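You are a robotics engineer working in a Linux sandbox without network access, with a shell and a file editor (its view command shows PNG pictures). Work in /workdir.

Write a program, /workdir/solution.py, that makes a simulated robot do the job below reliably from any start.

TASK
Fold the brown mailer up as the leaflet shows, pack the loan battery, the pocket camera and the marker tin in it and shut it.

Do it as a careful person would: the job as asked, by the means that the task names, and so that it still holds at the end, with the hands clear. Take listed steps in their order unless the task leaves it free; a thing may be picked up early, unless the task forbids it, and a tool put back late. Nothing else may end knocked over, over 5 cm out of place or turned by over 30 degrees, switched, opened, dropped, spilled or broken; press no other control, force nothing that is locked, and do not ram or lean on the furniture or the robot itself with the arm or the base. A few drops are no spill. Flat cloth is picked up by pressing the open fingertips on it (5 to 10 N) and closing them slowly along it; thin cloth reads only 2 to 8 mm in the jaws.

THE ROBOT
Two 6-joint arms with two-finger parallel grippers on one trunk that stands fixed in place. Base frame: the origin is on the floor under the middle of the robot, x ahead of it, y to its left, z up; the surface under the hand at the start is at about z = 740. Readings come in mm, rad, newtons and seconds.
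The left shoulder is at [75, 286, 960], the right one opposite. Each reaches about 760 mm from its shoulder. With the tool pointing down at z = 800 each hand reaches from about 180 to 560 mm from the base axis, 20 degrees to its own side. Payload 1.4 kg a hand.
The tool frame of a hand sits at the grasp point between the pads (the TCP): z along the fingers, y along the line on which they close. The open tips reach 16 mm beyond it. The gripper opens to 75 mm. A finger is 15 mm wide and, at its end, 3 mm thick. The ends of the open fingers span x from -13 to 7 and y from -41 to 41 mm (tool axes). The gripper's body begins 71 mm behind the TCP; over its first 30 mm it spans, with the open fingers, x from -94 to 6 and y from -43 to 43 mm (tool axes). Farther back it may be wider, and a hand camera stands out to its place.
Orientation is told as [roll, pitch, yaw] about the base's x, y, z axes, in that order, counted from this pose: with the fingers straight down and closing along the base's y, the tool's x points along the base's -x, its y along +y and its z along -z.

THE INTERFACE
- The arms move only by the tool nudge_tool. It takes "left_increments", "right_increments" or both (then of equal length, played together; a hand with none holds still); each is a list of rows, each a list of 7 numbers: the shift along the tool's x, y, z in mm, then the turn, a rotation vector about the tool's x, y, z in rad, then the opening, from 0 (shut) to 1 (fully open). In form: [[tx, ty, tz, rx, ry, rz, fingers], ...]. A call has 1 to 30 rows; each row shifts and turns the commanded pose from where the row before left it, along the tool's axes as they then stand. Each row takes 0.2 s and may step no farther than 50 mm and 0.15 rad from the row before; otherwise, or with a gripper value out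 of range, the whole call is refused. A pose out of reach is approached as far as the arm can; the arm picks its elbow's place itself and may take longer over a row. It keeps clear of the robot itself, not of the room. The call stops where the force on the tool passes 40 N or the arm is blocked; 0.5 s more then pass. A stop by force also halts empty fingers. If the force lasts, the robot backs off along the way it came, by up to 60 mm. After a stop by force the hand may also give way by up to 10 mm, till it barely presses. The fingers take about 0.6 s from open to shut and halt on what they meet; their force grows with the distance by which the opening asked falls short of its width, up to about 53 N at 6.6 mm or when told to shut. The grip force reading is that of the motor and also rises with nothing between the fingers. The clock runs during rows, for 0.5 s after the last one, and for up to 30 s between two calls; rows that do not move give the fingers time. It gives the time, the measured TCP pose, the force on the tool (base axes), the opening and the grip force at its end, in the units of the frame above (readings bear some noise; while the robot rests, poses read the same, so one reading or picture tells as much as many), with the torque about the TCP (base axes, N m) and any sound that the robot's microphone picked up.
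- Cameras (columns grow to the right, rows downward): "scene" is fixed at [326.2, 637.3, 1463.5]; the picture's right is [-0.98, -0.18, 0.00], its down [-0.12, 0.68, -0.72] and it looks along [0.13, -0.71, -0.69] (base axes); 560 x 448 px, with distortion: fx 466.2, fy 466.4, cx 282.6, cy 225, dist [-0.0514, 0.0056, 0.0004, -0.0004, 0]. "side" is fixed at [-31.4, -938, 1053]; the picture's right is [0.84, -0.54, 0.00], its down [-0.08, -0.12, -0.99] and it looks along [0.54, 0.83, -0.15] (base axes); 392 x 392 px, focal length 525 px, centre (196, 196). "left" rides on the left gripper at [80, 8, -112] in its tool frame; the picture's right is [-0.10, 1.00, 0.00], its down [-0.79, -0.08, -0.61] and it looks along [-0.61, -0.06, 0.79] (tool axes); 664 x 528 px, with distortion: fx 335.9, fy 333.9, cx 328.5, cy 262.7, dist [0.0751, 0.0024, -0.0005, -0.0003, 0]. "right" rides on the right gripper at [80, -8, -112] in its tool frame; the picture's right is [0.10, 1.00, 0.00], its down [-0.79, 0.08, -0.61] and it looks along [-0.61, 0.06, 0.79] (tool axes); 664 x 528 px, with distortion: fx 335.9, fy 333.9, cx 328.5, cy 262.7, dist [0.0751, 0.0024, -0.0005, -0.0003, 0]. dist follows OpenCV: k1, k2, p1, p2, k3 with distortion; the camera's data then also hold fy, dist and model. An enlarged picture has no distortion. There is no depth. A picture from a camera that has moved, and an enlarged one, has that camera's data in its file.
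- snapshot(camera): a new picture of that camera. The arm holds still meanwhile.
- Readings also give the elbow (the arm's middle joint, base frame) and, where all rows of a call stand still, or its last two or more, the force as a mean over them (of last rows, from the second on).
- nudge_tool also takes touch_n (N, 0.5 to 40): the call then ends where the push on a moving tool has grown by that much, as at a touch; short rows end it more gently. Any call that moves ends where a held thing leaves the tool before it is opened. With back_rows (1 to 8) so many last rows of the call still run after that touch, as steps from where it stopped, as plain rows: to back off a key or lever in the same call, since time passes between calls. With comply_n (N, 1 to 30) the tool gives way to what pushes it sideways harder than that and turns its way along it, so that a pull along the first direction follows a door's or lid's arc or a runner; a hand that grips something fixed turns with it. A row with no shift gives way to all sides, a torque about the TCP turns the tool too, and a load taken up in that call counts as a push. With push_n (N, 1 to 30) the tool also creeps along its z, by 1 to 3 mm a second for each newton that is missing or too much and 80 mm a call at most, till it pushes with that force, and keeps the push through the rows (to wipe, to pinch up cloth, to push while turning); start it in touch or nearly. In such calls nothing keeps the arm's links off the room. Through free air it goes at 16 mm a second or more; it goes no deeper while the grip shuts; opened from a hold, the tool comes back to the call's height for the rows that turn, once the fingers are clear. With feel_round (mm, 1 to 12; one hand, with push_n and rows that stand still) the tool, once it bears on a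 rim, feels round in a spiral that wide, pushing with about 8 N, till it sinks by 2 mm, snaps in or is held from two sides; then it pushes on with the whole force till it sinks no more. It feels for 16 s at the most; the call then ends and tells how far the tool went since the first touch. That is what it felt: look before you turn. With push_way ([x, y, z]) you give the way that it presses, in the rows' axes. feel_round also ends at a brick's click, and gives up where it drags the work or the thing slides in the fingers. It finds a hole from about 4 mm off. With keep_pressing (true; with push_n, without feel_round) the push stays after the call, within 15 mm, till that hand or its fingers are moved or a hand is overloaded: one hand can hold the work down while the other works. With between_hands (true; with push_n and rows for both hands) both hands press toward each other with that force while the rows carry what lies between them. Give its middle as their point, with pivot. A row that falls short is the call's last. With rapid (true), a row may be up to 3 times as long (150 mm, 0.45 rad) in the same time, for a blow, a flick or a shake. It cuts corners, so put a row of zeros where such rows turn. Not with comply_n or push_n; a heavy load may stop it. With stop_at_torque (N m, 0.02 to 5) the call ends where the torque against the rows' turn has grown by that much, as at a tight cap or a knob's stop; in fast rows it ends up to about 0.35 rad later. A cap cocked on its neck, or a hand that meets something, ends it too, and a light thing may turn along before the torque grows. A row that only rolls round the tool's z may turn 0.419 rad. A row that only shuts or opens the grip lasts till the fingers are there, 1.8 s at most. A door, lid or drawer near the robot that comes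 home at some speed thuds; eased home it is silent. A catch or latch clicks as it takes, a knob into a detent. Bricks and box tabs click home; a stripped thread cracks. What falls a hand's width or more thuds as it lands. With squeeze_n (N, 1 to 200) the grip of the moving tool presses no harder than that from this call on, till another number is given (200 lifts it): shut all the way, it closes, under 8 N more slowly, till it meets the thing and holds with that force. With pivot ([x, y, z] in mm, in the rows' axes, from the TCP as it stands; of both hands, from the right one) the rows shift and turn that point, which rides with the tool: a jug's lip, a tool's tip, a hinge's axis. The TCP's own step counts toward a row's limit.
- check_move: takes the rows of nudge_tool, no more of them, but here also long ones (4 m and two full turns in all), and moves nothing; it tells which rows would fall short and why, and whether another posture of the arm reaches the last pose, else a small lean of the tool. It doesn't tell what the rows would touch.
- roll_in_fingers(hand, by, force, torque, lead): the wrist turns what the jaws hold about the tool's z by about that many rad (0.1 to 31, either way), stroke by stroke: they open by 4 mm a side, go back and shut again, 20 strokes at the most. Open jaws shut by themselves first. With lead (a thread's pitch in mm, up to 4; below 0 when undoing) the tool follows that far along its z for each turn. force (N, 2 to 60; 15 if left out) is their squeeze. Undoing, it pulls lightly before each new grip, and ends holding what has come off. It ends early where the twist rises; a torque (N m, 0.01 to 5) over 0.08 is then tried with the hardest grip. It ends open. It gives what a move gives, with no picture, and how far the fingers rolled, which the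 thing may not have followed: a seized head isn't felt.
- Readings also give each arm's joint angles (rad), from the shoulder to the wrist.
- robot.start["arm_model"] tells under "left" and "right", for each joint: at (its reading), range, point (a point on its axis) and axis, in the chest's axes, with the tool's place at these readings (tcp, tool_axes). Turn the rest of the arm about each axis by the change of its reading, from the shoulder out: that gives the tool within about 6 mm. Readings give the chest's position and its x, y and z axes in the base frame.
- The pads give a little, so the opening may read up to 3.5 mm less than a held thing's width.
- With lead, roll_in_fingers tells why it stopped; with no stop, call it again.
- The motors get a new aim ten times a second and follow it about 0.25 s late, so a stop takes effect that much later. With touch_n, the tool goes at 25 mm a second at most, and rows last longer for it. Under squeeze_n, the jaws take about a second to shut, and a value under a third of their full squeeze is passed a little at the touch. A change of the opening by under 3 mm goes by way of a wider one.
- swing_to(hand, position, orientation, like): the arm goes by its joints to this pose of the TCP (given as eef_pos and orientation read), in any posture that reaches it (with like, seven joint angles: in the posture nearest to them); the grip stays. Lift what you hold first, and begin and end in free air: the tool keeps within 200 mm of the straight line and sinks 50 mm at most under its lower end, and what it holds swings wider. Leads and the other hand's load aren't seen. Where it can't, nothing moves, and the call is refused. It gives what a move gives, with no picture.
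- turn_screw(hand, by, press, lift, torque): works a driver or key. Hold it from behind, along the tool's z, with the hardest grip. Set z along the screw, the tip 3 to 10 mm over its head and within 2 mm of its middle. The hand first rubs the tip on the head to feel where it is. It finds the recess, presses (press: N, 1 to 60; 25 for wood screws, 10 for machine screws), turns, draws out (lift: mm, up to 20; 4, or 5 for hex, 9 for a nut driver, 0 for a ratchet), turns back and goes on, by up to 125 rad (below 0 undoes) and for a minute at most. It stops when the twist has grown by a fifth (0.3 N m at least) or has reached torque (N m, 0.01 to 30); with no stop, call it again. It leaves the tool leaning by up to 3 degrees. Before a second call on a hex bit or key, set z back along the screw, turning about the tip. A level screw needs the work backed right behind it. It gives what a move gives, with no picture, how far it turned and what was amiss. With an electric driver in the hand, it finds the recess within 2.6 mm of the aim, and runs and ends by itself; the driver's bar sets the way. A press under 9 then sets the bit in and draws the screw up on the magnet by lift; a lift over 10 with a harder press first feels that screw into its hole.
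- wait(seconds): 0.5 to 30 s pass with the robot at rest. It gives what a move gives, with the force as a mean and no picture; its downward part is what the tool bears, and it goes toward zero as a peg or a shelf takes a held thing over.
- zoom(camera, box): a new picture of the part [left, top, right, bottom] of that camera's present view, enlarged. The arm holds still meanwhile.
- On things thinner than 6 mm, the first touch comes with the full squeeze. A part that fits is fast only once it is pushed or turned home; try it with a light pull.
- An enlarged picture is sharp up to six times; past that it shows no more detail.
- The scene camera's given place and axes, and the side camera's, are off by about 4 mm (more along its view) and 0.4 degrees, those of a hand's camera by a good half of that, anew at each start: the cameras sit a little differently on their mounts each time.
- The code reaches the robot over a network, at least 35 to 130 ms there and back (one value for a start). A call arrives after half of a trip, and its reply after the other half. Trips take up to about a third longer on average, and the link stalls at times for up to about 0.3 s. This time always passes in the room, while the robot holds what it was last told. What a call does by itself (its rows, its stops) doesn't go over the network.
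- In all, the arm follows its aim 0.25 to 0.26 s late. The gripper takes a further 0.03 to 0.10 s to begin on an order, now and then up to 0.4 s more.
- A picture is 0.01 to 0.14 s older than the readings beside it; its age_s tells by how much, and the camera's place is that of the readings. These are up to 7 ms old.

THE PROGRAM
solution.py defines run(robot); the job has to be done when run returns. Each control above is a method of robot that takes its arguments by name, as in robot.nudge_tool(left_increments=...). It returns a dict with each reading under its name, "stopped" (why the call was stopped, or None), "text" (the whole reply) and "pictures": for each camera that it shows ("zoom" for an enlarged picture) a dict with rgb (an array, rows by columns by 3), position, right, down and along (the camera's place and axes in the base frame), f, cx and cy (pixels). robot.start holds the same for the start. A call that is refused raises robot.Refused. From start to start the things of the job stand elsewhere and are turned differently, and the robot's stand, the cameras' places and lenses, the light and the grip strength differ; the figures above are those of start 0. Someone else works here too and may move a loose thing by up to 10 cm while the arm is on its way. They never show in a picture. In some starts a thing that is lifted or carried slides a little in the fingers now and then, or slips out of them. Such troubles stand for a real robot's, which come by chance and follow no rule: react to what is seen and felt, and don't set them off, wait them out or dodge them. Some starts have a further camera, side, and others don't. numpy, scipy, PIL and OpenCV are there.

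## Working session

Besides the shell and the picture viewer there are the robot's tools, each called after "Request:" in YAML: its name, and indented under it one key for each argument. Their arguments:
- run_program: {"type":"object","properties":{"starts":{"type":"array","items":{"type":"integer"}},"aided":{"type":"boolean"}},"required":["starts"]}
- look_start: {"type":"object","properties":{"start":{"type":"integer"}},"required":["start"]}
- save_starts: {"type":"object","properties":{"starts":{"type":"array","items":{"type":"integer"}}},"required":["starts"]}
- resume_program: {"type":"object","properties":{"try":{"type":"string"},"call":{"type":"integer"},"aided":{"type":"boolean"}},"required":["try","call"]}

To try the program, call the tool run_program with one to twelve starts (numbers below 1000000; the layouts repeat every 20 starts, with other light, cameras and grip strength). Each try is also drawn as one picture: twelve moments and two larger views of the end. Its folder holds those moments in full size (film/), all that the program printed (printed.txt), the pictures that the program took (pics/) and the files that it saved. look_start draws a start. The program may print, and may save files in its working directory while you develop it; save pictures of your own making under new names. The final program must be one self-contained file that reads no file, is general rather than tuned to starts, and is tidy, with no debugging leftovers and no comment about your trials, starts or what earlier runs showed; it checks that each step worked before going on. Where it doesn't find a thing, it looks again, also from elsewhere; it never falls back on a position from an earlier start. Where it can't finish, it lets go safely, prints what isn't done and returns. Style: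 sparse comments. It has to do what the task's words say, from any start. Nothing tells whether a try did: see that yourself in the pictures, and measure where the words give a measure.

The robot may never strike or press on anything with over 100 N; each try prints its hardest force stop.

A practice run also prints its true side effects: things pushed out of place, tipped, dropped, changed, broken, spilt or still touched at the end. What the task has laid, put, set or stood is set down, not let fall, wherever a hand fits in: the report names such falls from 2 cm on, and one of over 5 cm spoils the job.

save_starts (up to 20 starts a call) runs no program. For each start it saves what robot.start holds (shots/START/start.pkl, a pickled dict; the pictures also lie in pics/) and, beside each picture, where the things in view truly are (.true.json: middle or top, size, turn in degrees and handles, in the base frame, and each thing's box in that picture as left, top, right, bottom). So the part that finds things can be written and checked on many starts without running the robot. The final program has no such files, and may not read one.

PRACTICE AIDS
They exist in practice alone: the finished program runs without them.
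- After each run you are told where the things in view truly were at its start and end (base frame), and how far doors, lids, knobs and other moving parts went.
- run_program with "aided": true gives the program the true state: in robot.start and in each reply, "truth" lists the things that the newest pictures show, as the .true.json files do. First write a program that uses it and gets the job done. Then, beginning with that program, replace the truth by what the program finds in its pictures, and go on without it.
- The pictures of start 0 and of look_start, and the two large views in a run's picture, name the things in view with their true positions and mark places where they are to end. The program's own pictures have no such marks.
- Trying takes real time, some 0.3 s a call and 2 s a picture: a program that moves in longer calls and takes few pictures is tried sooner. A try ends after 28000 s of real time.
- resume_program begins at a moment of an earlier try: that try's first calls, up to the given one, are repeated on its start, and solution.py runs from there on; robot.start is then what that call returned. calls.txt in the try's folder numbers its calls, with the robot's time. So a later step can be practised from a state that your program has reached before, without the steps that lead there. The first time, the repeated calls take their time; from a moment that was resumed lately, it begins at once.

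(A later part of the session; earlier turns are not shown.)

```bash
cd /workdir/dev; cat d_rig.py g_bench.py
```

```text
# ---------------------------------------------------------------- the two arms

class Unfinished(Exception):
    """The job cannot be finished."""


class Mishap(Exception):
    """A step went wrong; it may be tried again."""


# An arm's errors: joint offsets, tool, base, link lengths, sag under its weight, play in the first joint.
ERROR_SPREAD = np.r_[[0.02, 0.02, 0.02, 0.05, 0.05, 0.05], [1.5] * 3, [0.004] * 3, [5, 5, 3, 0.008, 0.008, 1e-4], [1.5] * 2,
                     [0.001, 0.002, 0.004, 0.004], 0.001]
ERROR_USUAL = np.r_[np.zeros(6), -1, np.zeros(13), [0.0005, 0.002, 0.004, 0.001], -0.0015]
SLACK = np.radians([0.15, 0.32, 0.3, 0.24, 0.22, 0.21])
TIP = vec(0, 0, 15.6)
FREE = np.zeros(3)


class Arm:
    """One arm's command and its calibration. Poses are true poses in the base frame unless named otherwise."""
    contact = TIP
    lost = False
    trims = 0

    def __init__(self, hand, start):
        self.hand = hand
        self.command = reading_of(start, hand)
        self.mount = inv(self.command) @ View(start['pictures'][hand]).given
        self.error = ERROR_USUAL.copy()
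        self.lead = np.zeros(6)
        self.trim = np.zeros(6)
        self.aim = self.q = joints_of(start, hand)
        self.grip = 1.0
        self.push = np.zeros(3)

    def true(self, q, error=None, way=0.0):
        e = self.error if error is None else error
        sag = np.r_[e[24] * way, e[20:24] * (weight_torques(q) - [0, 9, 4, 0, 0, 0])[1:5], 0]
        return chain(self.hand, q + e[:6] + sag, e[12:18], e[18:20])[-1] @ nudged(e[6:12])

    def solve(self, T):
        """Joint readings for a pose, and their margin to the limits."""
        q = inverse(self.hand, T)[0] - self.error[:6]
        for _ in range(3):
            q, margin = inverse(self.hand, T @ inv(self.true(q)) @ forward(self.hand, q))
        return q, margin

    @property
    def way(self):
        return self.lead[0] / SLACK[0]

    @property
    def pose(self):
        return self.true(self.q, way=self.way)

    @property
    def target(self):
        return self.true(self.aim)

    def row(self, T, grip, push):
        """The nudge row to a pose. Each joint's aim leads by its friction, and by what the push at the tips needs."""
        q = self.solve(T)[0]
        self.lead = np.clip(self.lead + 2 * (q - self.aim), -SLACK, SLACK)
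        give = push @ jacobian(self.hand, q, self.contact) / 1000 / STIFFNESS
        command = forward(self.hand, np.clip(q + self.lead + self.trim + give, JOINT_LOW, JOINT_HIGH))
        step = inv(self.command) @ command
        shift, turn = step[:3, 3], rotvec(step[:3, :3])
        share = min(1.0, 49 / (np.linalg.norm(shift) + 1e-9), 0.148 / (np.linalg.norm(turn) + 1e-9))
        self.command = self.command @ pose(rot(share * turn), share * shift)
        self.aim, self.grip, self.push = q, grip, push
        return [float(x) for x in (*(share * shift), *(share * turn), np.clip(grip, 0, 1))]


class Rig:
    def __init__(self, robot):
        self.robot = robot
        self.reply = robot.start
        self.arms = {hand: Arm(hand, robot.start) for hand in HANDS}
        self.gains = {}
        self.sightings, self.places = [], []
        self.clicks, self.dropped = 0, None
        self.scene = View(robot.start['pictures']['scene']).given
        self.scene_error = np.eye(4)

    def __getitem__(self, hand):
        return self.arms[hand]

    def read(self, reply):
        self.reply = reply
        self.clicks += 'click' in str(reply.get('heard'))
        for hand, arm in self.arms.items():
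            arm.q = (joints_of(reply, hand) + inverse(hand, reading_of(reply, hand))[0]) / 2

    def play(self, paths, **options):
        """Runs lists of (pose, opening, push), one a row."""
        count = max(len(path) for path in paths.values())
        for first in range(0, count, 30):
            rows = {hand + '_increments': [self[hand].row(*path[min(i, len(path) - 1)])
                                           for i in range(first, min(count, first + 30))]
                    for hand, path in paths.items()}
            self.read(self.robot.nudge_tool(**rows, **options))
            for hand, arm in self.arms.items():
                arm.lost |= hand + ' hand out of reach' in self.reply['text']
            if self.reply['stopped']:
                return self.carry_on(paths, first)

    def carry_on(self, paths, first):
        """A stop makes both arms' commands their measured poses. Where only a grip was lost, the rest is played all the same."""
        why = self.reply['stopped']
        for hand, arm in self.arms.items():
            arm.command, arm.lost = reading_of(self.reply, hand), True
        if 'left the tool' not in why:
            for arm in self.arms.values():
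                arm.aim, arm.lead, arm.push = arm.q, np.zeros(6), FREE
            raise Mishap(why)
        note('LEFT', why[:40])
        self.dropped = self['left' if 'left hand' in why else 'right'].pose
        done = first + int(re.search(r'\d+', why).group())
        rest = {hand: paths.get(hand, [(arm.target, arm.grip, arm.push)]) for hand, arm in self.arms.items()}
        self.play({hand: path[done:] or path[-1:] for hand, path in rest.items()})

    def wait(self, seconds):
        self.read(self.robot.wait(seconds=seconds))

    def settle(self, hand):
        """In free air: brings the arm to where it was sent, and trims its command by what the readings show."""
        arm = self[hand]
        for attempt in range(6):
            goal = arm.target
            distance = gap(goal, arm.pose)[0]
            loaded = arm.grip == 0 and self.width(hand) > 10
            if not arm.lost and distance < (12 if loaded else 6):
                if not loaded:
                    arm.trim = arm.trim + (arm.aim - arm.q) * max(0.15, 1 / (arm.trims + 2))
                    arm.trims += 1
                return
            note('settle', hand, arm.lost, round(distance, 1))
            if attempt % 3 == 2 or arm.lost and attempt:
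                arm.command = forward(hand, arm.q + arm.lead + arm.trim)
                arm.aim, arm.lost, arm.trims = arm.q, False, 0
                self.move(hand, goal)
            self.wait(0.8)
        if gap(arm.target, arm.pose)[0] > 15:
            raise Mishap('the arm does not get there')

    def line(self, hand, *stops, step=25, turn=0.11):
        """Straight legs through the stops. A stop is a pose, an opening, a push, or a tuple of those."""
        arm = self[hand]
        now, path = [arm.grip, arm.push, arm.target], []
        for stop in stops:
            new = list(now)
            for part in stop if isinstance(stop, tuple) else (stop,):
                new[np.ndim(part)] = part
            distance, angle = gap(now[2], new[2])
            n = int(np.ceil(max(distance / step, angle / turn, abs(new[0] - now[0]) * 3, np.linalg.norm(new[1] - now[1]) / 4, 0.5)))
            path += [(blend(now[2], new[2], t), now[0] + (new[0] - now[0]) * t, now[1] + (new[1] - now[1]) * t)
                     for t in np.arange(1, n + 1) / n]
            now = new
        return path

    def sweep(self, hand, goal, grip=None, start=None):
        """A path that is straight in the joint angles."""
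        arm = self[hand]
        a, b = arm.aim if start is None else arm.solve(start)[0], arm.solve(goal)[0]
        fine = [arm.true(q) for q in np.linspace(a, b, 9)]
        steps = np.array([gap(A, B) for A, B in zip(fine, fine[1:])])
        n = int(np.ceil(max(8 * (steps / [38, 0.125]).max(), abs(b - a).max() / 0.16, 0.5)))
        low = min(fine[0][2, 3], fine[-1][2, 3]) - TABLE
        return [(raised(arm.true(q), low), arm.grip if grip is None else grip, FREE) for q in np.linspace(a, b, n + 1)[1:]]

    def move(self, hand, *stops, **pace):
        self.play({hand: self.line(hand, *stops, **pace)})

    def force(self, hand):
        return np.array(self.reply[hand + '_contact_force'], float)

    def width(self, hand):
        return self.reply[hand + '_grip_width']

    def grasp(self, hand, squeeze):
        """Shuts the fingers where they are; returns the width of what they hold."""
        self.play({hand: [(self[hand].target, 0.0, FREE)] * 6}, squeeze_n=squeeze)
        return self.width(hand)

    def look(self, camera, spot=None, radius=None):
        """A picture of a camera; of the scene camera also one that is enlarged round a spot."""
        if spot is None:
            picture = self.robot.snapshot(camera=camera)['pictures'][camera]
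        else:
            whole = View(self.robot.start['pictures'][camera], self.scene_error @ self.scene)
            size = vec(*whole.rgb.shape[1::-1]) - 1
            half = size * min(0.5, radius * whole.focal[0] / np.linalg.norm(spot - whole.place[:3, 3]) / size[1])
            middle = np.clip(whole.project(spot), half, size - half)
            picture = self.robot.zoom(camera=camera, box=np.r_[middle - half, middle + half].tolist())['pictures']['zoom']
        if camera not in self.gains:
            self.gains[camera] = colour_gains(View(picture))
        view = View(picture, None, self.gains[camera])
        view.place = self[camera].pose @ self[camera].mount if camera in HANDS else self.scene_error @ view.given
        return view

    def calibrate(self, blank):
        """Fits the arms' errors and the blank's places to all sightings; returns its newest place."""
        n, places = len(ERROR_SPREAD), self.places + [blank]
        noise = np.diag(np.r_[np.full(3, 0.4), np.full(3, 0.0015)] ** 2)

        def place(index, y):
            return places[index] @ planar(*(y * [8, 8, 0.016]), 0)

        def miss(sighting, y):
            hand, q, way, index, seen, _ = sighting
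            camera = self[hand].true(q, ERROR_USUAL + y[:n] * ERROR_SPREAD, way) @ self[hand].mount
            return difference(inv(camera) @ place(index, y[n:]) @ inv(seen))
        x = np.r_[np.concatenate([(self[hand].error - ERROR_USUAL) / ERROR_SPREAD for hand in HANDS]), np.zeros(3 * len(places))]
        for turn in range(5):
            normal, slope, sizes = np.eye(len(x)), x.copy(), []
            for sighting in self.sightings:
                own = np.r_[HANDS.index(sighting[0]) * n + np.arange(n), 2 * n + 3 * sighting[3] + np.arange(3)]
                r = miss(sighting, x[own])
                J = np.column_stack([miss(sighting, x[own] + d) - r for d in 0.01 * np.eye(n + 3)]) / 0.01
                weight = np.linalg.inv(sighting[5] + noise)
                sizes.append(np.sqrt(r @ weight @ r / 6))
                weight /= 1 + (sizes[-1] / 3) ** 2 if turn > 1 else 1
                normal[np.ix_(own, own)] += J.T @ weight @ J
                slope[own] += J.T @ weight @ r
            x -= np.linalg.solve(normal, slope)
        for hand, y in zip(HANDS, x[:2 * n].reshape(2, n)):
            self[hand].error = ERROR_USUAL + y * ERROR_SPREAD
        note('misfit', len(sizes), np.sort(sizes))
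        self.places = [place(i, y) for i, y in enumerate(x[2 * n:].reshape(-1, 3))]
        return self.places[-1]


def raised(T, height):
    return shifted(T, max(0, TABLE + height - T[2, 3]) * UP)


def tool_axes(z, x):
    z = unit(z)
    x = unit(np.asarray(x, float) - z * np.dot(x, z))
    return np.column_stack([x, np.cross(z, x), z])


def leaning(heading, lean, twist=0.0):
    """Tool axes, in degrees: the fingers lean toward a heading; untwisted, the camera trails that heading."""
    return rot([0, 0, np.radians(heading)]) @ rot([0, -np.radians(lean), 0]) @ rot([0, 0, np.radians(twist)]) @ DOWN_AXES


def parked(hand):
    return pose(leaning(0, 0), [290, 330 * SIDE[hand], 960])


# ---------------------------------------------------------------- working at the mailer
# Side s is +1 for the right hand, which works at +u, and -1 for the left. Moves are written for the right hand
# and mirrored for the left. An attitude is (heading, lean, twist) in degrees; heading 0 points along v, 90 along -u.

HAND = {1: 'right', -1: 'left'}


def way(angle):
    return vec(np.cos(np.radians(angle)), np.sin(np.radians(angle)))


def shut_fingers():
    """Points on the outside of the shut fingers, in the tool frame."""
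    z = np.r_[15.6, 14, np.arange(12, -58, -2.0)]
    back = np.interp(-z, [-15.6, -12, 10, 40, 58], [-6, -10, -32, -62, -90])
    half = np.interp(-z, [-15.6, -12, 10, 40, 58], [2.4, 3.8, 7.7, 20, 30])
    return np.vstack([np.column_stack([6 + t * (back - 6), s * half, z]) for t in np.linspace(0, 1, 6) for s in (1, -1)])


FINGERS = shut_fingers()
PAD = vec(4, 0, 15.6)
MARK = {1: '+', -1: '-'}


class Bench:
    def __init__(self, rig, place):
        self.rig, self.place, self.home = rig, place, place
        self.angles = dict.fromkeys(NAMES[1:], 0.0)
        self.locked = []
        self.holds, self.catches = {}, 0
        self.table, self.views = None, []
        self.things, self.shapes, self.fallen = {}, {}, set()

    def tip(self, s, point, attitude, contact=TIP):
        heading, lean, twist, outward = (*attitude, 0)[:4]
        R = self.place[:3, :3] @ rot([0, s * np.radians(outward), 0]) @ leaning(90 + s * heading, lean, s * twist)
        return pose(R, apply(self.place, np.multiply(point, [s, 1, 1])) - R @ np.multiply(contact, [1, s, 1]))

    def behind(self, s, panel, angles, spot, attitude, force=0.0, fixed='base', face=-1):
        """The pose and push with which the shut fingers bear on a panel's outer face, their tip behind a spot of it."""
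        frames = panel_frames(angles)
        F = self.place @ inv(frames[fixed]) @ frames[panel]
        T = self.tip(s, (0, 0, 0), attitude)
        T = shifted(T, apply(F, [s * spot[0], spot[1], CARD / 2]) - apply(T, TIP))
        points = apply(inv(F) @ T, FINGERS)
        depth = (-face * (points[inside(PANELS[panel][3], points), 2] - CARD / 2)).max() + CARD / 2
        return shifted(T, face * depth * F[:3, 2]), -face * force * F[:3, 2]

    def push(self, s, *force):
        return self.place[:3, :3] @ np.multiply(force, [s, 1, 1])

    def reached(self, s, contact=TIP):
        return apply(inv(self.place) @ self.rig[HAND[s]].pose, np.multiply(contact, [1, s, 1])) * [s, 1, 1]

    def go(self, s, *stops, **pace):
        self.rig.move(HAND[s], *stops, **pace)

    def bring(self, s, T, grip=None, above=30, clear=110):
        """Takes a hand over the top to a pose; it travels at the given height above the table at least."""
        rig, hand = self.rig, HAND[s]
        grip = rig[hand].grip if grip is None else grip
        self.holds.pop(s, None)
        now, over = rig[hand].target, shifted(T, above * UP)
        up, down = raised(now, clear), raised(over, clear)
        path = rig.line(hand, FREE, up)
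        if rig[hand].lost:
            rig.play({hand: path})
            rig.settle(hand)
            path = []
        rig.play({hand: path + rig.sweep(hand, down, grip, up) + [(X, grip, FREE) for X in between(down, over, 25)]})
        rig.settle(hand)
        if above:
            rig.move(hand, T, step=12)

    def shift(self, s, *by, **pace):
        self.holds.pop(s, None)
        self.go(s, FREE, shifted(self.rig[HAND[s]].target, self.push(s, *by)), **pace)

    def hold(self, s, spot, attitude, clear=110, grip=0.0, force=15):
        """Presses the card down with the fingertips."""
        if self.holds.get(s) != spot:
            self.bring(s, self.tip(s, (*spot, CARD + 1.0), attitude, PAD), grip, 15, clear)
            self.holds[s] = spot
        if self.rig[HAND[s]].push[2] != -force:
            self.go(s, -force * UP)
            note('hold', s, self.reached(s, PAD) - [*spot, CARD])

    def pinch(self, s, squeeze=40):
        """Shuts the fingers on card."""
        width = self.rig.grasp(HAND[s], squeeze)
        show(self, 'pinched %.1f' % width)
        if width < 0.5:
            raise Mishap('the fingers missed the card')

    def watch(self, s, attitude=(62, 36), outward=0):
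        """Takes a hand out of the way, to where its camera has the mailer in view."""
        arm = self.rig[HAND[s]]
        R = leaning(s * attitude[0], attitude[1])
        T = pose(R, np.clip(self.place[:3, 3], (370, -60, 0), (450, 60, TABLE)) + [10, (15 - outward) * s, 50]
                 - R @ (340 * unit([-0.36, 0, 1]) + arm.mount[:3, 3]))
        if gap(T, arm.target)[0] > 25:
            self.bring(s, T, 1.0, 0, 130)

    def park(self):
        self.holds = {}
        self.rig.play({hand: self.rig.sweep(hand, parked(hand)) for hand in HANDS})
        for hand in HANDS:
            self.rig.settle(hand)

    def let_go(self):
        """Draws both hands back along their fingers, opening them a little first if they pinch."""
        self.holds = {}
        for s, hand in HAND.items():
            arm = self.rig[hand]
            if arm.pose[2, 3] < TABLE + 245:
                grip = min(1.0, self.rig.width(hand) / 75 + 0.15) if self.rig.width(hand) > 0.5 else 0.0
                try:
                    self.go(s, FREE, grip, shifted(arm.target @ pose(p=[0, 0, -55]), 15 * UP), step=12)
                except Mishap:
                    pass

    def inspect(self, ranges={}):
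        """Measures the mailer anew; creases named in ranges may have come to lie anywhere in them."""
        free = [s for s in HAND if s not in self.holds]
        try:
            for s in sorted(free, key=lambda s: self.reached(s)[0]):
                self.watch(s, outward=130 * (list(ranges) == ['top' + MARK[s]]))
        except Mishap:
            self.let_go()
            self.park()
        views = [self.rig.look('scene', apply(self.place, [0, 30, 40]), 230)] + [self.rig.look(HAND[s]) for s in free]
        ranges = {name: ranges[name] for name in ranges if name not in self.locked}
        self.place, self.angles, _ = track(views, self.place, self.angles, ranges, self.locked)
        self.views = views

    def ensure(self, what, done, act, ranges, tries=3, needed=True, due=False):
        """Acts till the measured crease angles say that it is done; if it is due, once at least."""
        for attempt in range(tries):
            if (attempt or not due) and done(self.angles):
                return
            note('STEP', what)
            try:
                realign(self)
                act()
            except Mishap as mishap:
                print('While trying to ' + what + ':', mishap)
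                self.let_go()
            self.inspect(ranges)
        if needed and not done(self.angles):
            raise Unfinished('could not ' + what)


def between(A, B, step):
    n = int(np.ceil(gap(A, B)[0] / step))
    return [blend(A, B, (i + 1) / n) for i in range(n)]


def heading_to(hand, p):
    return np.degrees(np.arctan2(p[1] - 300 * SIDE[hand], p[0] - 60))


def distance_to(hand, p):
    return np.hypot(p[0] - 60, p[1] - 300 * SIDE[hand])


# ---------------------------------------------------------------- sliding the blank

DRAG_SPOTS = [vec(s * u, v, CARD) for s in (1, -1) for u, v in ((178, 0), (122, 0), (60, -77), (115, -72), (115, 75), (105, 165), (50, 222))]


def on_the_way(start, goal, t):
    """The blank's pose part of the way to a goal, turning about its middle."""
    a, b = apply(start, BLANK_MIDDLE), apply(goal, BLANK_MIDDLE)
    yaw = yaw_of(start) + t * wrap(yaw_of(goal) - yaw_of(start))
    return planar(*(a + t * (b - a))[:2], yaw) @ pose(p=-BLANK_MIDDLE)


def drag_lean(hand, p):
    return np.interp(distance_to(hand, p), (240, 330, 455, 575), (-12, 0, 0, 38))


def drag_pose(hand, p):
    R = leaning(heading_to(hand, p), drag_lean(hand, p))
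    return pose(R, p - R @ PAD)


def drag_room(left, right, edge):
    """How much room two pressing fingertips have to spare, in mm."""
    spare = [left[1] - right[1] - 130, np.linalg.norm(left - right) - 220]
    for hand, p in zip(HANDS, (left, right)):
        ahead, aside = way(heading_to(hand, p))
        camera = p[0] - way(drag_lean(hand, p)) @ (106, 155) * ahead - 24 * abs(aside)
        spare += [p[0] - edge - 25, 575 - distance_to(hand, p), distance_to(hand, p) - 235, p[0] - 235, camera - 172]
    return min(spare)


def outward_room(hand, track):
    """Fingers that lean ever farther while they push outward dig in; so far out they may only come nearer."""
    far = distance_to(hand, np.transpose(track))
    return np.where(far - np.minimum.accumulate(far) > 12, 460 - far, np.inf)


def plan_drag(start, goal, edge):
    """The two spots that carry the blank farthest toward the goal, and the share of the way."""
    shares, best = np.linspace(0, 1, 21), (0, 0, None)
    tracks = [[apply(on_the_way(start, goal, t), spot) for t in shares] for spot in DRAG_SPOTS]
    for a, left in zip(DRAG_SPOTS, tracks):
        for b, right in zip(DRAG_SPOTS, tracks):
            room = [drag_room(p, q, edge) for p, q in zip(left, right)]
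            room = np.minimum.accumulate(np.minimum(room, np.minimum(outward_room('left', left), outward_room('right', right))))
            if room[0] > 0:
                last = (room > 0).sum() - 1
                best = max(best, (shares[last], min(room[last], 40) + np.linalg.norm(a - b) / 5, (a, b)), key=lambda x: x[:2])
    return best[2], best[0]


def drag(bench, goal, edge, press=4.5, friction=0.75):
    """Presses two fingertips on the blank and slides it toward the goal; they slip a little, so they aim beyond it."""
    rig, start = bench.rig, bench.place
    goal = on_the_way(start, goal, 1.08)
    spots, share = plan_drag(start, goal, edge)
    if not share:
        raise Unfinished('the blank cannot be reached with both hands')

    def tracks(count):
        return np.array([[apply(on_the_way(start, goal, t), spot) for t in np.linspace(0, share, count)] for spot in spots])
    points = tracks(int(np.linalg.norm(np.diff(tracks(41), axis=1), axis=2).sum(1).max() / 14) + 3)
    steps = np.diff(points, axis=1)
    pushes = steps / np.maximum(np.linalg.norm(steps, axis=2), 2)[..., None] * friction * press - press * UP
    first = {hand: drag_pose(hand, p) for hand, p in zip(HANDS, points[:, 0])}
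    bench.park()
    rig.play({hand: rig.sweep(hand, shifted(first[hand], 70 * UP), 0.0) for hand in HANDS})
    rig.play({hand: rig.line(hand, shifted(first[hand], 15 * UP), first[hand], -press * UP, step=14) for hand in HANDS})
    try:
        for i in range(0, steps.shape[1], 10):
            rig.play({hand: [(drag_pose(hand, p), 0.0, f) for p, f in zip(P[i + 1:i + 11], F[i:i + 10])]
                      for hand, P, F in zip(HANDS, points, pushes)})
            if max(gap(rig[hand].pose, rig[hand].target)[0] for hand in HANDS) > 25:
                break
    finally:
        ends = np.array([apply(rig[hand].pose, PAD) for hand in HANDS])
        done = np.linalg.norm(points - ends[:, None], axis=2).sum(0).argmin() / steps.shape[1]
        bench.place = on_the_way(start, goal, 0.9 * share * done)
        note('drag', spots, share, done, ends - points[:, -1])
    lifted = {hand: shifted(drag_pose(hand, vec(*p[:2], TABLE)), 70 * UP) for hand, p in zip(HANDS, ends)}
    rig.play({hand: rig.line(hand, (shifted(lifted[hand], -66 * UP), FREE), lifted[hand]) for hand in HANDS})
    bench.park()
```

```bash
cd /workdir/dev; cat k_job.py devtools.py x11.py x13.py x14.py; sed -n 1,200p old/v67/j_shut.py | sed -n '/def fork/,/def lift_off/p'
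```

```text
# ---------------------------------------------------------------- the job

SLOTS = {'battery': (-50.5, 3), 'camera': (52.5, 4), 'tin': (2, 8)}


def slide_to(bench, goal, zones):
    """Clears the way and drags the mailer to the goal; it turns where it has room to."""
    for attempt in range(8):
        distance, angle = gap(bench.place, goal)
        if distance < 10 + attempt and angle < 0.05 + 0.008 * attempt:
            return
        stop = goal
        if angle > 0.7:
            middle = apply(goal, BLANK_MIDDLE)
            stop = shifted(goal, [min(0, bench.table.edge + 165 - middle[0]), 0, 0])
        swept = [(on_the_way(bench.place, stop, t), 1, BLANK_ZONES) for t in np.linspace(0, 1, 13)]
        clear_zones(bench, swept, zones)
        try:
            drag(bench, stop, bench.table.edge)
        except Mishap as mishap:
            print('While trying to slide the mailer:', mishap)
            bench.let_go()
        bench.inspect()
    if gap(bench.place, goal)[0] > 25 or gap(bench.place, goal)[1] > 0.15:
        raise Unfinished('could not slide the mailer into place')


def realign(bench):
    """Brings the mailer back to where it is worked on: by a finished wall, or under the fingertips."""
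    rig, angles = bench.rig, bench.angles
    u, v, *_, yaw = difference(inv(bench.home) @ bench.place)
    walls = [s for s in HAND if 'outer' + MARK[s] in bench.locked]
    if abs(u) < 30 and abs(v) < 20 and abs(yaw) < 0.14 or 12 < angles['back'] < 55:
        return
    if not walls and max(angles['outer+'], angles['outer-']) > 12:
        return
    note('realign', round(u), round(v), round(yaw * 57))
    bench.let_go()
    if angles['back'] < 55:
        return slide_to(bench, bench.home, [])
    if walls:
        sides, press = [min(walls, key=lambda s: distance_to(HAND[s], apply(bench.place, [150 * s, 0, 0])))], 0
        bench.watch(-sides[0])
        clamp(bench, sides[0], press=0)
    else:
        sides, press = list(HAND), 5
        for s in sides:
            hold_flap(bench, s, press)
    shares, paths = np.linspace(0, 1.05, int((np.hypot(u, v) + 140 * abs(yaw)) / 9) + 3), {}
    for hand in map(HAND.get, sides):
        poses = [blend(bench.place, bench.home, t) @ inv(bench.place) @ rig[hand].target for t in shares]
        push = max(0.8, 0.65 * press) * unit(poses[-1][:3, 3] - poses[0][:3, 3]) - press * UP
        paths[hand] = [(T, 0.0, push) for T in poses] + [(poses[-1], 0.0, -press * UP)]
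    rig.play(paths)
    bench.place = bench.home
    bench.let_go()
    bench.inspect()


def packed(bench, name):
    u, v, _ = np.abs(apply(inv(bench.place) @ bench.things[name], footprint(bench.shapes[name]))).max(0)
    return u < 95 and v < 57


def shows(bench, name):
    """Whether the newest pictures show something other than card where the thing's top should be."""
    points = apply(bench.things[name], 0.6 * footprint(bench.shapes[name]) + bench.shapes[name][3] * UP)
    frames = stacked(bench.place, bench.angles)
    card = np.concatenate([is_card(view.colours(view.project(points[None])))[0, first_hits(frames, view.place[:3, 3], points) > 1]
                           for view in bench.views])
    note('shows', name, len(card), card.sum())
    return card.sum() <= 0.6 * len(card)


def slot_for(bench, name):
    """A thing's own place along the box or, if another one has fallen there, the freest."""
    taken = [apply(inv(bench.place) @ bench.things[other], footprint(bench.shapes[other]))[:, 0]
             for other in THINGS if other != name and packed(bench, other)]
    return max((SLOTS[name][0], 0, 50.5, -50.5, 25, -25), key=lambda u: min([25] + [max(x.min() - u, u - x.max()) for x in taken]))


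def pack(bench, name):
    """Sets a thing down in its slot, with the hand leaning away from the lid and from the nearer side wall."""
    locate(bench, name)
    if packed(bench, name):
        return
    for _ in range(3):
        if not grasps(bench, name, bench.things[name], True):
            move_aside(bench, name, [(bench.place, 1, ((-170, 170, -90, 110),))])
            locate(bench, name)
    if not grasps(bench, name, bench.things[name], True):
        raise Mishap('it cannot be grasped')
    _, s, turn, lean = grasps(bench, name, bench.things[name], True)[0]
    u, v = slot_for(bench, name), SLOTS[name][1] - 9 * way(turn)[0] * (name == 'camera')
    carry(bench, name, (s, turn, lean), bench.place @ planar(u, v, np.radians(90 - turn), CARD), True, -4 * np.sign(u) * (abs(u) > 30))
    bench.shift(s, 15, -25, 25)


def pack_all(bench):
    bench.inspect()
    for name in THINGS:
        for _ in range(5):
            try:
                pack(bench, name)
                failed = False
            except Mishap as mishap:
                print('While trying to pack the ' + name + ':', mishap)
                failed = True
                bench.let_go()
                for s in HAND:
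                    go_round(bench, s)
            bench.inspect()
            if not failed and packed(bench, name) and shows(bench, name):
                break
            bench.fallen.add(name)
        else:
            raise Unfinished('could not pack the ' + name)


def set_up(bench):
    """Finds the mat and the things; returns the side that leads in folding, and where to fold the back and the rest."""
    rig = bench.rig
    views = [rig.look('scene')]
    for hand in HANDS:
        views += [view for x in (380, 600) for *_, view in take_views(rig, hand, vec(x, 240 * SIDE[hand], TABLE), ((340, 0, 0),))]
    table = bench.table = Table(views, bench.place)
    for name in THINGS:
        fits = [(fit, view) for view in views[1:] for fit in [find_thing(bench, view, name)] if fit is not None]
        if fits:
            bench.things[name], _, bench.shapes[name] = max(fits, key=lambda x: x[0][1] - gap(x[0][0], x[1].place)[0] / 1500)[0]
    for name in THINGS:
        if name not in bench.things:
            locate(bench, name)
    y = np.clip(table.middle / 4, -15, 25)
    first, second = (planar(x, y, -np.pi / 2) for x in (np.clip(405, table.edge + 92, table.edge + 156), max(405, table.edge + 72)))
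    return 1 if table.middle < -30 else -1, first, second


def prepare(bench, s, first, second):
    note('table', bench.table.edge, bench.table.right, bench.table.left, s, first[:2, 3])
    slide_to(bench, first, [(first, s, BACK_ZONES), (second, s, SIDE_ZONES)])
    clear_zones(bench, [(bench.place, s, BACK_ZONES)], [(second, s, SIDE_ZONES)])
    clear_zones(bench, [(bench.place, s, BACK_ZONES), (bench.place, s, SIDE_ZONES)][:1 + (gap(first, second)[0] < 15)])
    bench.place = resurvey(bench.rig, bench.place)
    bench.home = first
    anchor(bench)
    bench.inspect()


def make_room(bench, s, second):
    bench.home = second
    clear_zones(bench, [(second if gap(bench.place, second)[0] > 20 else bench.place, s, SIDE_ZONES), (bench.place, s, ((-215, 215, -115, 115),))])


def persist(bench, what, step):
    for _ in range(3):
        try:
            return step()
        except Mishap as mishap:
            print('While trying to ' + what + ':', mishap)
            bench.let_go()
            bench.inspect()
    raise Unfinished('could not ' + what)


def run(robot):
    steps = {'lay the blank out': lambda: prepare(bench, s, first, second),
             'raise the back wall': lambda: fold_back(bench, s),
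             'make room at the sides': lambda: make_room(bench, s, second),
             'raise the front wall and fold the ears in': lambda: fold_front_and_ears(bench, s),
             'fold and lock the side walls': lambda: fold_sides(bench, s),
             'pack the battery, the camera and the tin': lambda: pack_all(bench),
             'fold the wings': lambda: fold_wings(bench, s),
             'shut the lid': lambda: shut_lid(bench, -s)}
    bench = Bench(Rig(robot), np.eye(4))
    try:
        bench.place = survey(bench.rig)
        anchor(bench)
        s, first, second = set_up(bench)
        for what in list(steps):
            note('STAGE', what, stash(bench, s, first, second))
            persist(bench, what, steps[what])
            del steps[what]
        print('The mailer is folded, packed and shut.')
    except (Unfinished, Mishap, robot.Refused) as problem:
        print(f'Stopped: {problem}. Not done: ' + '; '.join(steps) + '.')
    try:
        bench.let_go()
        bench.park()
    except (Mishap, robot.Refused) as problem:
        print('Could not park the hands:', problem)
import pickle, time, os, copy, glob
np.set_printoptions(precision=1,suppress=True,linewidth=200)
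DRY=False; SHOW=True; HELP=False
_print=print
def print(*a,**k):
    if '/runs/' not in os.getcwd(): return _print(*a,**k)
    with open('notes.txt','a') as o: _print(*a,file=o)
    if str(a[0]).startswith(('END','FAILED','Stopped','The mailer is')): _print(*a)
class Spy:
    """dev wrapper: counts calls, logs pictures and replies"""
    def __init__(s,robot,n=0):
        s.r=robot; s.start=robot.start; s.Refused=robot.Refused; s.n=n; s.tag=''; s.truth={}; s.note(robot.start); s.k=0; s.t=0
    def note(s,r):
        for t in r.get('truth') or []: s.truth[t['name']]=dict(t,n=s.n)
    def __getattr__(s,k):
        def f(**a):
            r=getattr(s.r,k)(**a); s.n+=1; s.note(r); s.t=r.get('time',s.t)
            with open('calls.pk','ab') as o: pickle.dump((s.n,k,a,{x:y for x,y in r.items() if x not in('pictures','truth')}),o)
            for c,p in r.get('pictures',{}).items():
                p=dict(p,rgb=cv2.imencode('.jpg',p['rgb'],[cv2.IMWRITE_JPEG_QUALITY,97,cv2.IMWRITE_JPEG_SAMPLING_FACTOR,cv2.IMWRITE_JPEG_SAMPLING_FACTOR_444])[1])
                with open('log.pk','ab') as o: pickle.dump(dict(cam=a.get('camera',c),pic=p,tag=f'{s.n} {s.tag}',truth=r.get('truth'),n=s.n),o)
                s.k+=1
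            if r.get('heard'): print('   HEARD',s.n,r['heard'])
            for l in r.get('text','').split('\n'):
                if 'out of reach' in l: print('   SHORT',s.n,l[:200])
            return r
        return f
SPY=[None]
def note(*a):
    if not DRY: print('  ',SPY[0].n if SPY[0] else '',*a)
_look=Rig.look
def look(self,*a):
    v=_look(self,*a); v.n=self.robot.n; v.camera=a[0]
    with open('views.pk','ab') as o: pickle.dump((v.n,v.place,self.gains[a[0]]),o)
    return v
Rig.look=look
def freeze(o):
    if type(o).__name__ in ('Arm','Table'): return ('@',type(o).__name__,freeze(o.__dict__))
    if type(o).__name__ in ('Rig','Spy'): return ('@@',)
    if isinstance(o,dict): return {k:freeze(v) for k,v in o.items() if k!='pictures'}
    if isinstance(o,(list,tuple)): return type(o)(freeze(v) for v in o)
    return o
def thaw(o,rig):
    if isinstance(o,tuple) and len(o) and isinstance(o[0],str) and o[0]=='@':
        c=globals()[o[1]]; x=c.__new__(c); x.__dict__.update(thaw(o[2],rig)); return x
    if isinstance(o,tuple) and len(o) and isinstance(o[0],str) and o[0]=='@@': return rig
    if isinstance(o,dict): return {k:thaw(v,rig) for k,v in o.items()}
    if isinstance(o,(list,tuple)): return type(o)(thaw(v,rig) for v in o)
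    return o
def rundir(r):
    r=str(r).split('s'); return sorted(glob.glob(f'/workdir/runs/{int(r[0]):03d}_start'+(r[1] if r[1:] else '*')))[0]
def save(b,name=''):
    if DRY: return
    rig=b.rig; pickle.dump((rig.robot.n,freeze(rig.__dict__),freeze({k:v for k,v in b.__dict__.items() if k not in('rig','views')}),rig.robot.truth),open(f'ck_{rig.robot.n}.pkl','wb'))
    if name: print('CK',name,rig.robot.n,'t',rig.reply['time'])
def resume(robot,run,call):
    n,d,more,*truth=pickle.load(open(f'{rundir(run)}/ck_{call}.pkl','rb')); rig=Rig.__new__(Rig); rig.__dict__.update(thaw(d,rig)); rig.robot=SPY[0]=Spy(robot,n)
    if truth: rig.robot.truth=truth[0]
    if hasattr(robot,'snapshot'): rig.robot.start=dict(robot.start,pictures=rig.robot.snapshot(camera='scene')['pictures'])
    b=Bench(rig,None); b.__dict__.update(thaw(more,rig)); return b
TN={'base':'','front':'front wall','back':'back wall','lid':'lid','tuck':'tuck flap'}
for _m,_s in(('+','right'),('-','left')):
    for _a,_b in (('front ear','front ear'),('back ear','back ear'),('outer','outer wall'),('top','wall top'),('inner','inner wall'),('wing','lid wing')): TN[_a+_m]=_s+' '+_b
TITEM={'battery':'loan battery','camera':'pocket camera','tin':'marker tin'}
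def tangles(spy,age=10**6):
    return {k:spy.truth['brown mailer '+n]['now'] for k,n in TN.items() if n and 'brown mailer '+n in spy.truth and spy.truth['brown mailer '+n]['n']>=spy.n-age}
def tplace(spy,name='brown mailer'):
    t=spy.truth[name]; return planar(*t['centre'][:2],np.radians(t['yaw']))
def short(k): return k.replace('front ear','fe').replace('back ear','be').replace('outer','o').replace('inner','i').replace('top','t').replace('wing','w').replace('front','F').replace('back','B')
LAST={}
def changed(a):
    s=' '.join(f'{short(k)}={v:.0f}' for k,v in a.items() if abs(v-LAST.get(k,0))>1.5)
    LAST.update({k:v for k,v in a.items() if abs(v-LAST.get(k,0))>1.5}); return s
def show(b,tag,cam='scene'):
    if DRY or not SHOW: return
    rig=b.rig; spy=rig.robot; spy.tag=str(tag)
    if cam=='scene': rig.look('scene',apply(b.place,[0,30,40]),230)
    else: rig.look(cam)
    spy.tag=''; t=spy.truth.get('brown mailer'); pos=''
    if t and t['n']==spy.n and hasattr(b,'off'):
        d=difference(inv(b.place)@b.off@tplace(spy)); pos=f"| {d[0]:.0f},{d[1]:.0f},{np.degrees(d[5]):.0f} tilt {t['tilt']}"
    print(f"   {spy.n} {tag}: ",changed(tangles(spy,0)),pos)
_track=track
def track(views,place,angles,ranges,locked):
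    spy=SPY[0]; t0=time.process_time(); p,a,e=_track(views,place,angles,ranges,locked); b=BENCH[0]
    with open('tracks.pk','ab') as o: pickle.dump(dict(ns=[v.n for v in views],place=place,angles=angles,ranges=ranges,locked=list(locked),off=getattr(b,'off',None),truth=dict(spy.truth)),o)
    if 'brown mailer' not in spy.truth or not hasattr(b,'off'):
        print(f'  {spy.n} SEE',changed(a),np.r_[p[:2,3],np.degrees(yaw_of(p))]); return p,a,e
    T=b.off@tplace(spy); d=difference(inv(T)@p); ta=tangles(spy,len(views)); m=difference(inv(place)@T)
    def merged(x): return {k:(v+x.get('inner'+k[3:],0) if k[:3]=='top' else v) for k,v in x.items() if k[:5]!='inner' and k not in locked}
    err={k:merged(a)[k]-v for k,v in merged({k:v for k,v in tangles(spy).items()}).items() if k in ta}
    bad=np.hypot(*d[:2])>4 or abs(d[5])>.035 or any(abs(x)>7 for x in err.values())
    print(f'  {spy.n} SEE',changed(ta),f'| moved {m[0]:.0f},{m[1]:.0f},{np.degrees(m[5]):.0f} | err {d[0]:.1f},{d[1]:.1f},{np.degrees(d[5]):.1f}',' '.join(f'{short(k)}:{x:+.0f}' for k,x in err.items() if abs(x)>2.5),f'{time.process_time()-t0:.1f}s t={spy.t:.0f}','TRACKBAD' if bad else '')
    if bad and HELP: return T,{**a,**{k:v for k,v in ta.items() if k not in locked}},e
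    return p,a,e
BENCH=[None]
_init=Bench.__init__
def init(self,*a): _init(self,*a); BENCH[0]=self
Bench.__init__=init
_inspect=Bench.inspect
def inspect(self,*a,**k):
    if DRY:
        for s in HAND:
            if s not in self.holds: self.watch(s)
        return
    _inspect(self,*a,**k); save(self)
Bench.inspect=inspect
def anchor(b):
    if 'brown mailer' in SPY[0].truth: b.off=b.place@inv(tplace(SPY[0])); note('off',difference(b.off)*[1,1,1,57,57,57])
def stash(b,*a):
    b.lead,b.first,b.second=a; return ''
def fresh(robot):
    SPY[0]=Spy(robot); return SPY[0]

def tthing(name):
    spy=SPY[0]; b=BENCH[0]
    if TITEM[name] not in spy.truth: return None
    T=tplace(spy,TITEM[name])@(planar(0,0,-np.pi/2,0)@pose(p=[-9,0,0]) if name=='camera' else np.eye(4))
    return getattr(b,'off',np.eye(4))@T
_find=find_thing
def find_thing(b,view,name,*a):
    f=_find(b,view,name,*a); T=tthing(name); spy=SPY[0]
    if T is None:
        if f is not None: print('  ',view.n,'FOUND',name,f[0][:2,3],round(f[1],2))
        return f
    uv=view.project(T[:3,3]); inview=(uv>25).all() and (uv<np.array(view.rgb.shape[1::-1])-25).all()
    if f is None:
        if inview: print('  ',view.n,'MISSED',name,view.camera,uv)
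    else:
        d=difference(inv(T)@f[0]); a=np.degrees(d[5]); a={'tin':0,'battery':(a+90)%180-90,'camera':a}[name]
        print('  ',view.n,'FOUND',name,view.camera,d[:2],round(a),round(f[1],2),f[2] if f[2]!=THINGS[name][0] else '','ITEMBAD' if np.hypot(*d[:2])>6 or abs(a)>8 else '')
    return f
def guarded(f):
    import traceback
    try: f()
    except (Unfinished,Mishap) as e: print('FAILED',str(e)[:80],'<'.join(x.name for x in traceback.extract_tb(e.__traceback__)[::-1][:5]))
    print('END t',SPY[0].t,'calls',SPY[0].n,'cpu',round(time.process_time()))
_run=run
def run(robot):
    guarded(lambda:_run(fresh(robot)))
FAULTS=[(6,0,1),(-6,4,1),(0,0,0),(0,0,0)]
_steer=steer_lid; _show=show
def run(robot):
    b=resume(robot,'67s32',576); s=-b.lead; state={'n':-1}
    global show,steer_lid
    def show(b,tag,cam='scene'):
        if tag.startswith('steered'): print('  ',tag,{k:round(v) for k,v in tangles(b.rig.robot).items() if k in('lid','tuck')})
        elif tag in('pressed','released'): _show(b,tag,cam)
        if tag.startswith('steered 48') and FAULTS[state['n']][2]: b.rig.reply[HAND[s]+'_grip_width']=40
    def steer_lid(b,s):
        state['n']+=1; f=FAULTS[state['n']]; keep=b.place; note('FAULT',f); b.place=shifted(keep,[f[0],0,f[1]])
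        try: _steer(b,s)
        finally: b.place=keep
    guarded(lambda:shut_lid(b,s))
PATH=((0,0,62,50,0.3,0),(0.5,4,74,50,0.9,0),(1,14,80,50,1.3,0),(1,26,85,48,1.5,0),(1,36,91,38,1.9,0.2),(1,40,99,32,2.3,0.7),(1,42,108,31,2.5,1.2))
def where(b,s,tag):
    rig=b.rig; spy=rig.robot; pr=lid_profile(b,s); a=tangles(spy); w=rig.width(HAND[s])
    F=b.place@panel_frames({**b.angles,**{k:a[k] for k in('back','lid','tuck')}})['tuck']
    tips=[apply(inv(F)@rig[HAND[s]].pose,[6,y*w/2,15.6]) for y in(1,-1)]; tip=max(tips,key=lambda p:p[1])
    miss=(rig[HAND[s]].target-rig[HAND[s]].pose)[:3,3]
    print(f"  {spy.n} {tag}: B={a['back']:.0f} lid={a['lid']:.0f} tuck={a['tuck']:.0f} along={tip[1]-202.2:.0f} off={-tip[2]:.1f} miss={miss[[0,2]]} w={w:.0f} prof={pr}")
def trial(b,s,path,fault,steps):
    rig=b.rig; hand=HAND[s]; keep=b.place; off=np.array([fault[0],0,fault[1]]); note('TRIAL',fault,b.angles['back'],b.angles['lid'])
    weigh_down(b,-s); B,L=b.angles['back'],b.angles['lid']
    def st(*row):
        T,*r=steering(b,s,*row); return (shifted(T,off),*r)
    keys=[(B,L,44,50,0,0)]+[(B+(91-B)*k[0],max(k[1],L+k[1]/2) if k[1] else L,*k[2:]) for k in path]
    b.bring(s,st(*keys[0])[0],50/75,20,225)
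    for i,j in zip([0]+steps,steps):
        b.go(s,*[st(*row) for row in through(keys[i:j+1])],step=14); where(b,s,'key %d %d'%keys[j][1:3])
    b.go(s,(rig[hand].pose,FREE),0.9,shifted(rig[hand].pose,100*UP),step=10); b.angles['lid']=20
    b.inspect({'lid':(0,60)})
def ready(b,s):
    b.ensure('open the lid again', lambda a: a['lid'] < 17, lambda: open_lid(b, s), {'lid': (-15, 60), 'tuck': (0, 70)})
    b.ensure('fold the tuck flap', lambda a: a['tuck'] > 35, lambda: fold_tuck(b, s), {'lid': (-20, 25), 'tuck': (0, 70)}, due=True)
    unclamp(b,-s); b.inspect(); realign(b)
def run(robot):
    b=resume(robot,'67s32',576); s=-b.lead
    def job():
        for fault,steps in (((0,0),[1,2,3,4,5,6,7]),((0,0),[2,4,7])):
            ready(b,s); trial(b,s,PATH,fault,steps)
    guarded(job)
def fork(bench, s, angles, panel, along, width, lean):
    """The open fingers stand astride the lid's front edge: one tip bears on the tuck flap or the lid, so far from that edge."""
    side = 1 if panel == 'tuck' else -1
    point = apply(panel_frames({**bench.angles, **angles})[panel], [15 * -s, 202.2 + side * along, 0]) + side * width / 2 * vec(0, *way(lean))
    R = bench.place[:3, :3] @ rot([np.radians(lean), 0, 0]) @ leaning(90 + s * 90, 44)
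    return pose(R, apply(bench.place, point) - R @ [6, 0, 15.6]), width / 75


def steering(bench, s, back, lid, tuck, along=28, width=31, on_tuck=2.5, on_lid=1.4):
    angles = {'back': back, 'lid': lid, 'tuck': tuck}
    frames = panel_frames(angles)
    return (*fork(bench, s, angles, 'tuck', along, width, max(0, back + lid + tuck / 2 - 180)),
            bench.place[:3, :3] @ (on_tuck * frames['tuck'][:3, 2] + on_lid * frames['lid'][:3, 2]))


def tuck_in(bench, s, most=112):
    """One finger lowers the lid while the other keeps the tuck flap inside the front wall. Bent much farther, it would not hold."""
    back, lid, tuck = (bench.angles[name] for name in ('back', 'lid', 'tuck'))
    weigh_down(bench, -s)
    bench.bring(s, steering(bench, s, back, lid, tuck - 12, 36, 50)[0], 50 / 75, 20, 225)
    bench.go(s, *[steering(bench, s, np.interp(t, (0, 0.3), (back, 91)), lid + (33 - lid) * t, tuck + (most - 6 - tuck) * t, 36 - 8 * t,
                           np.interp(t, (0.6, 1), (50, 31)), np.interp(t, (0, 0.6, 1), (0.3, 1.7, 2.4)), 1.2 * (t == 1))
                  for t in np.linspace(0, 1, 9)], step=14)
    lid, trim = 36, np.zeros(3)
    for _ in range(24):
        T, *rest = steering(bench, s, 91, lid, most)
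        bench.go(s, (shifted(T, trim), *rest), step=4)
        miss = (T - bench.rig[HAND[s]].pose)[:3, 3] * [1, 0, 1]
        show(bench, 'steered %d %s %s' % (lid, miss, trim))
        trim = np.clip(trim + 0.7 * miss, -22, 22)
        if lid != 54 or np.linalg.norm(miss) < 2.5:
            lid += 6
        if lid > 72:
            break
    else:
        raise Mishap('the lid does not follow the fingers')

    def on_lid(lid, force, width=50, lean=10):
        return *fork(bench, s, {'back': 91, 'lid': lid}, 'lid', 28, width, lean), -force * UP
    bench.go(s, on_lid(74, 2, 35, 24), on_lid(76, 2), step=4)
    bench.angles.update(back=91, lid=76, tuck=97)
    show(bench, 'entered, opened')
    lift_off(bench, -s)
    bench.go(s, *[on_lid(a, f) for a, f in ((82, 3), (87, 4), (90, 6), (91, 9))], step=3)
    hold_shut(bench, s)


def lift_off(bench, s):
```

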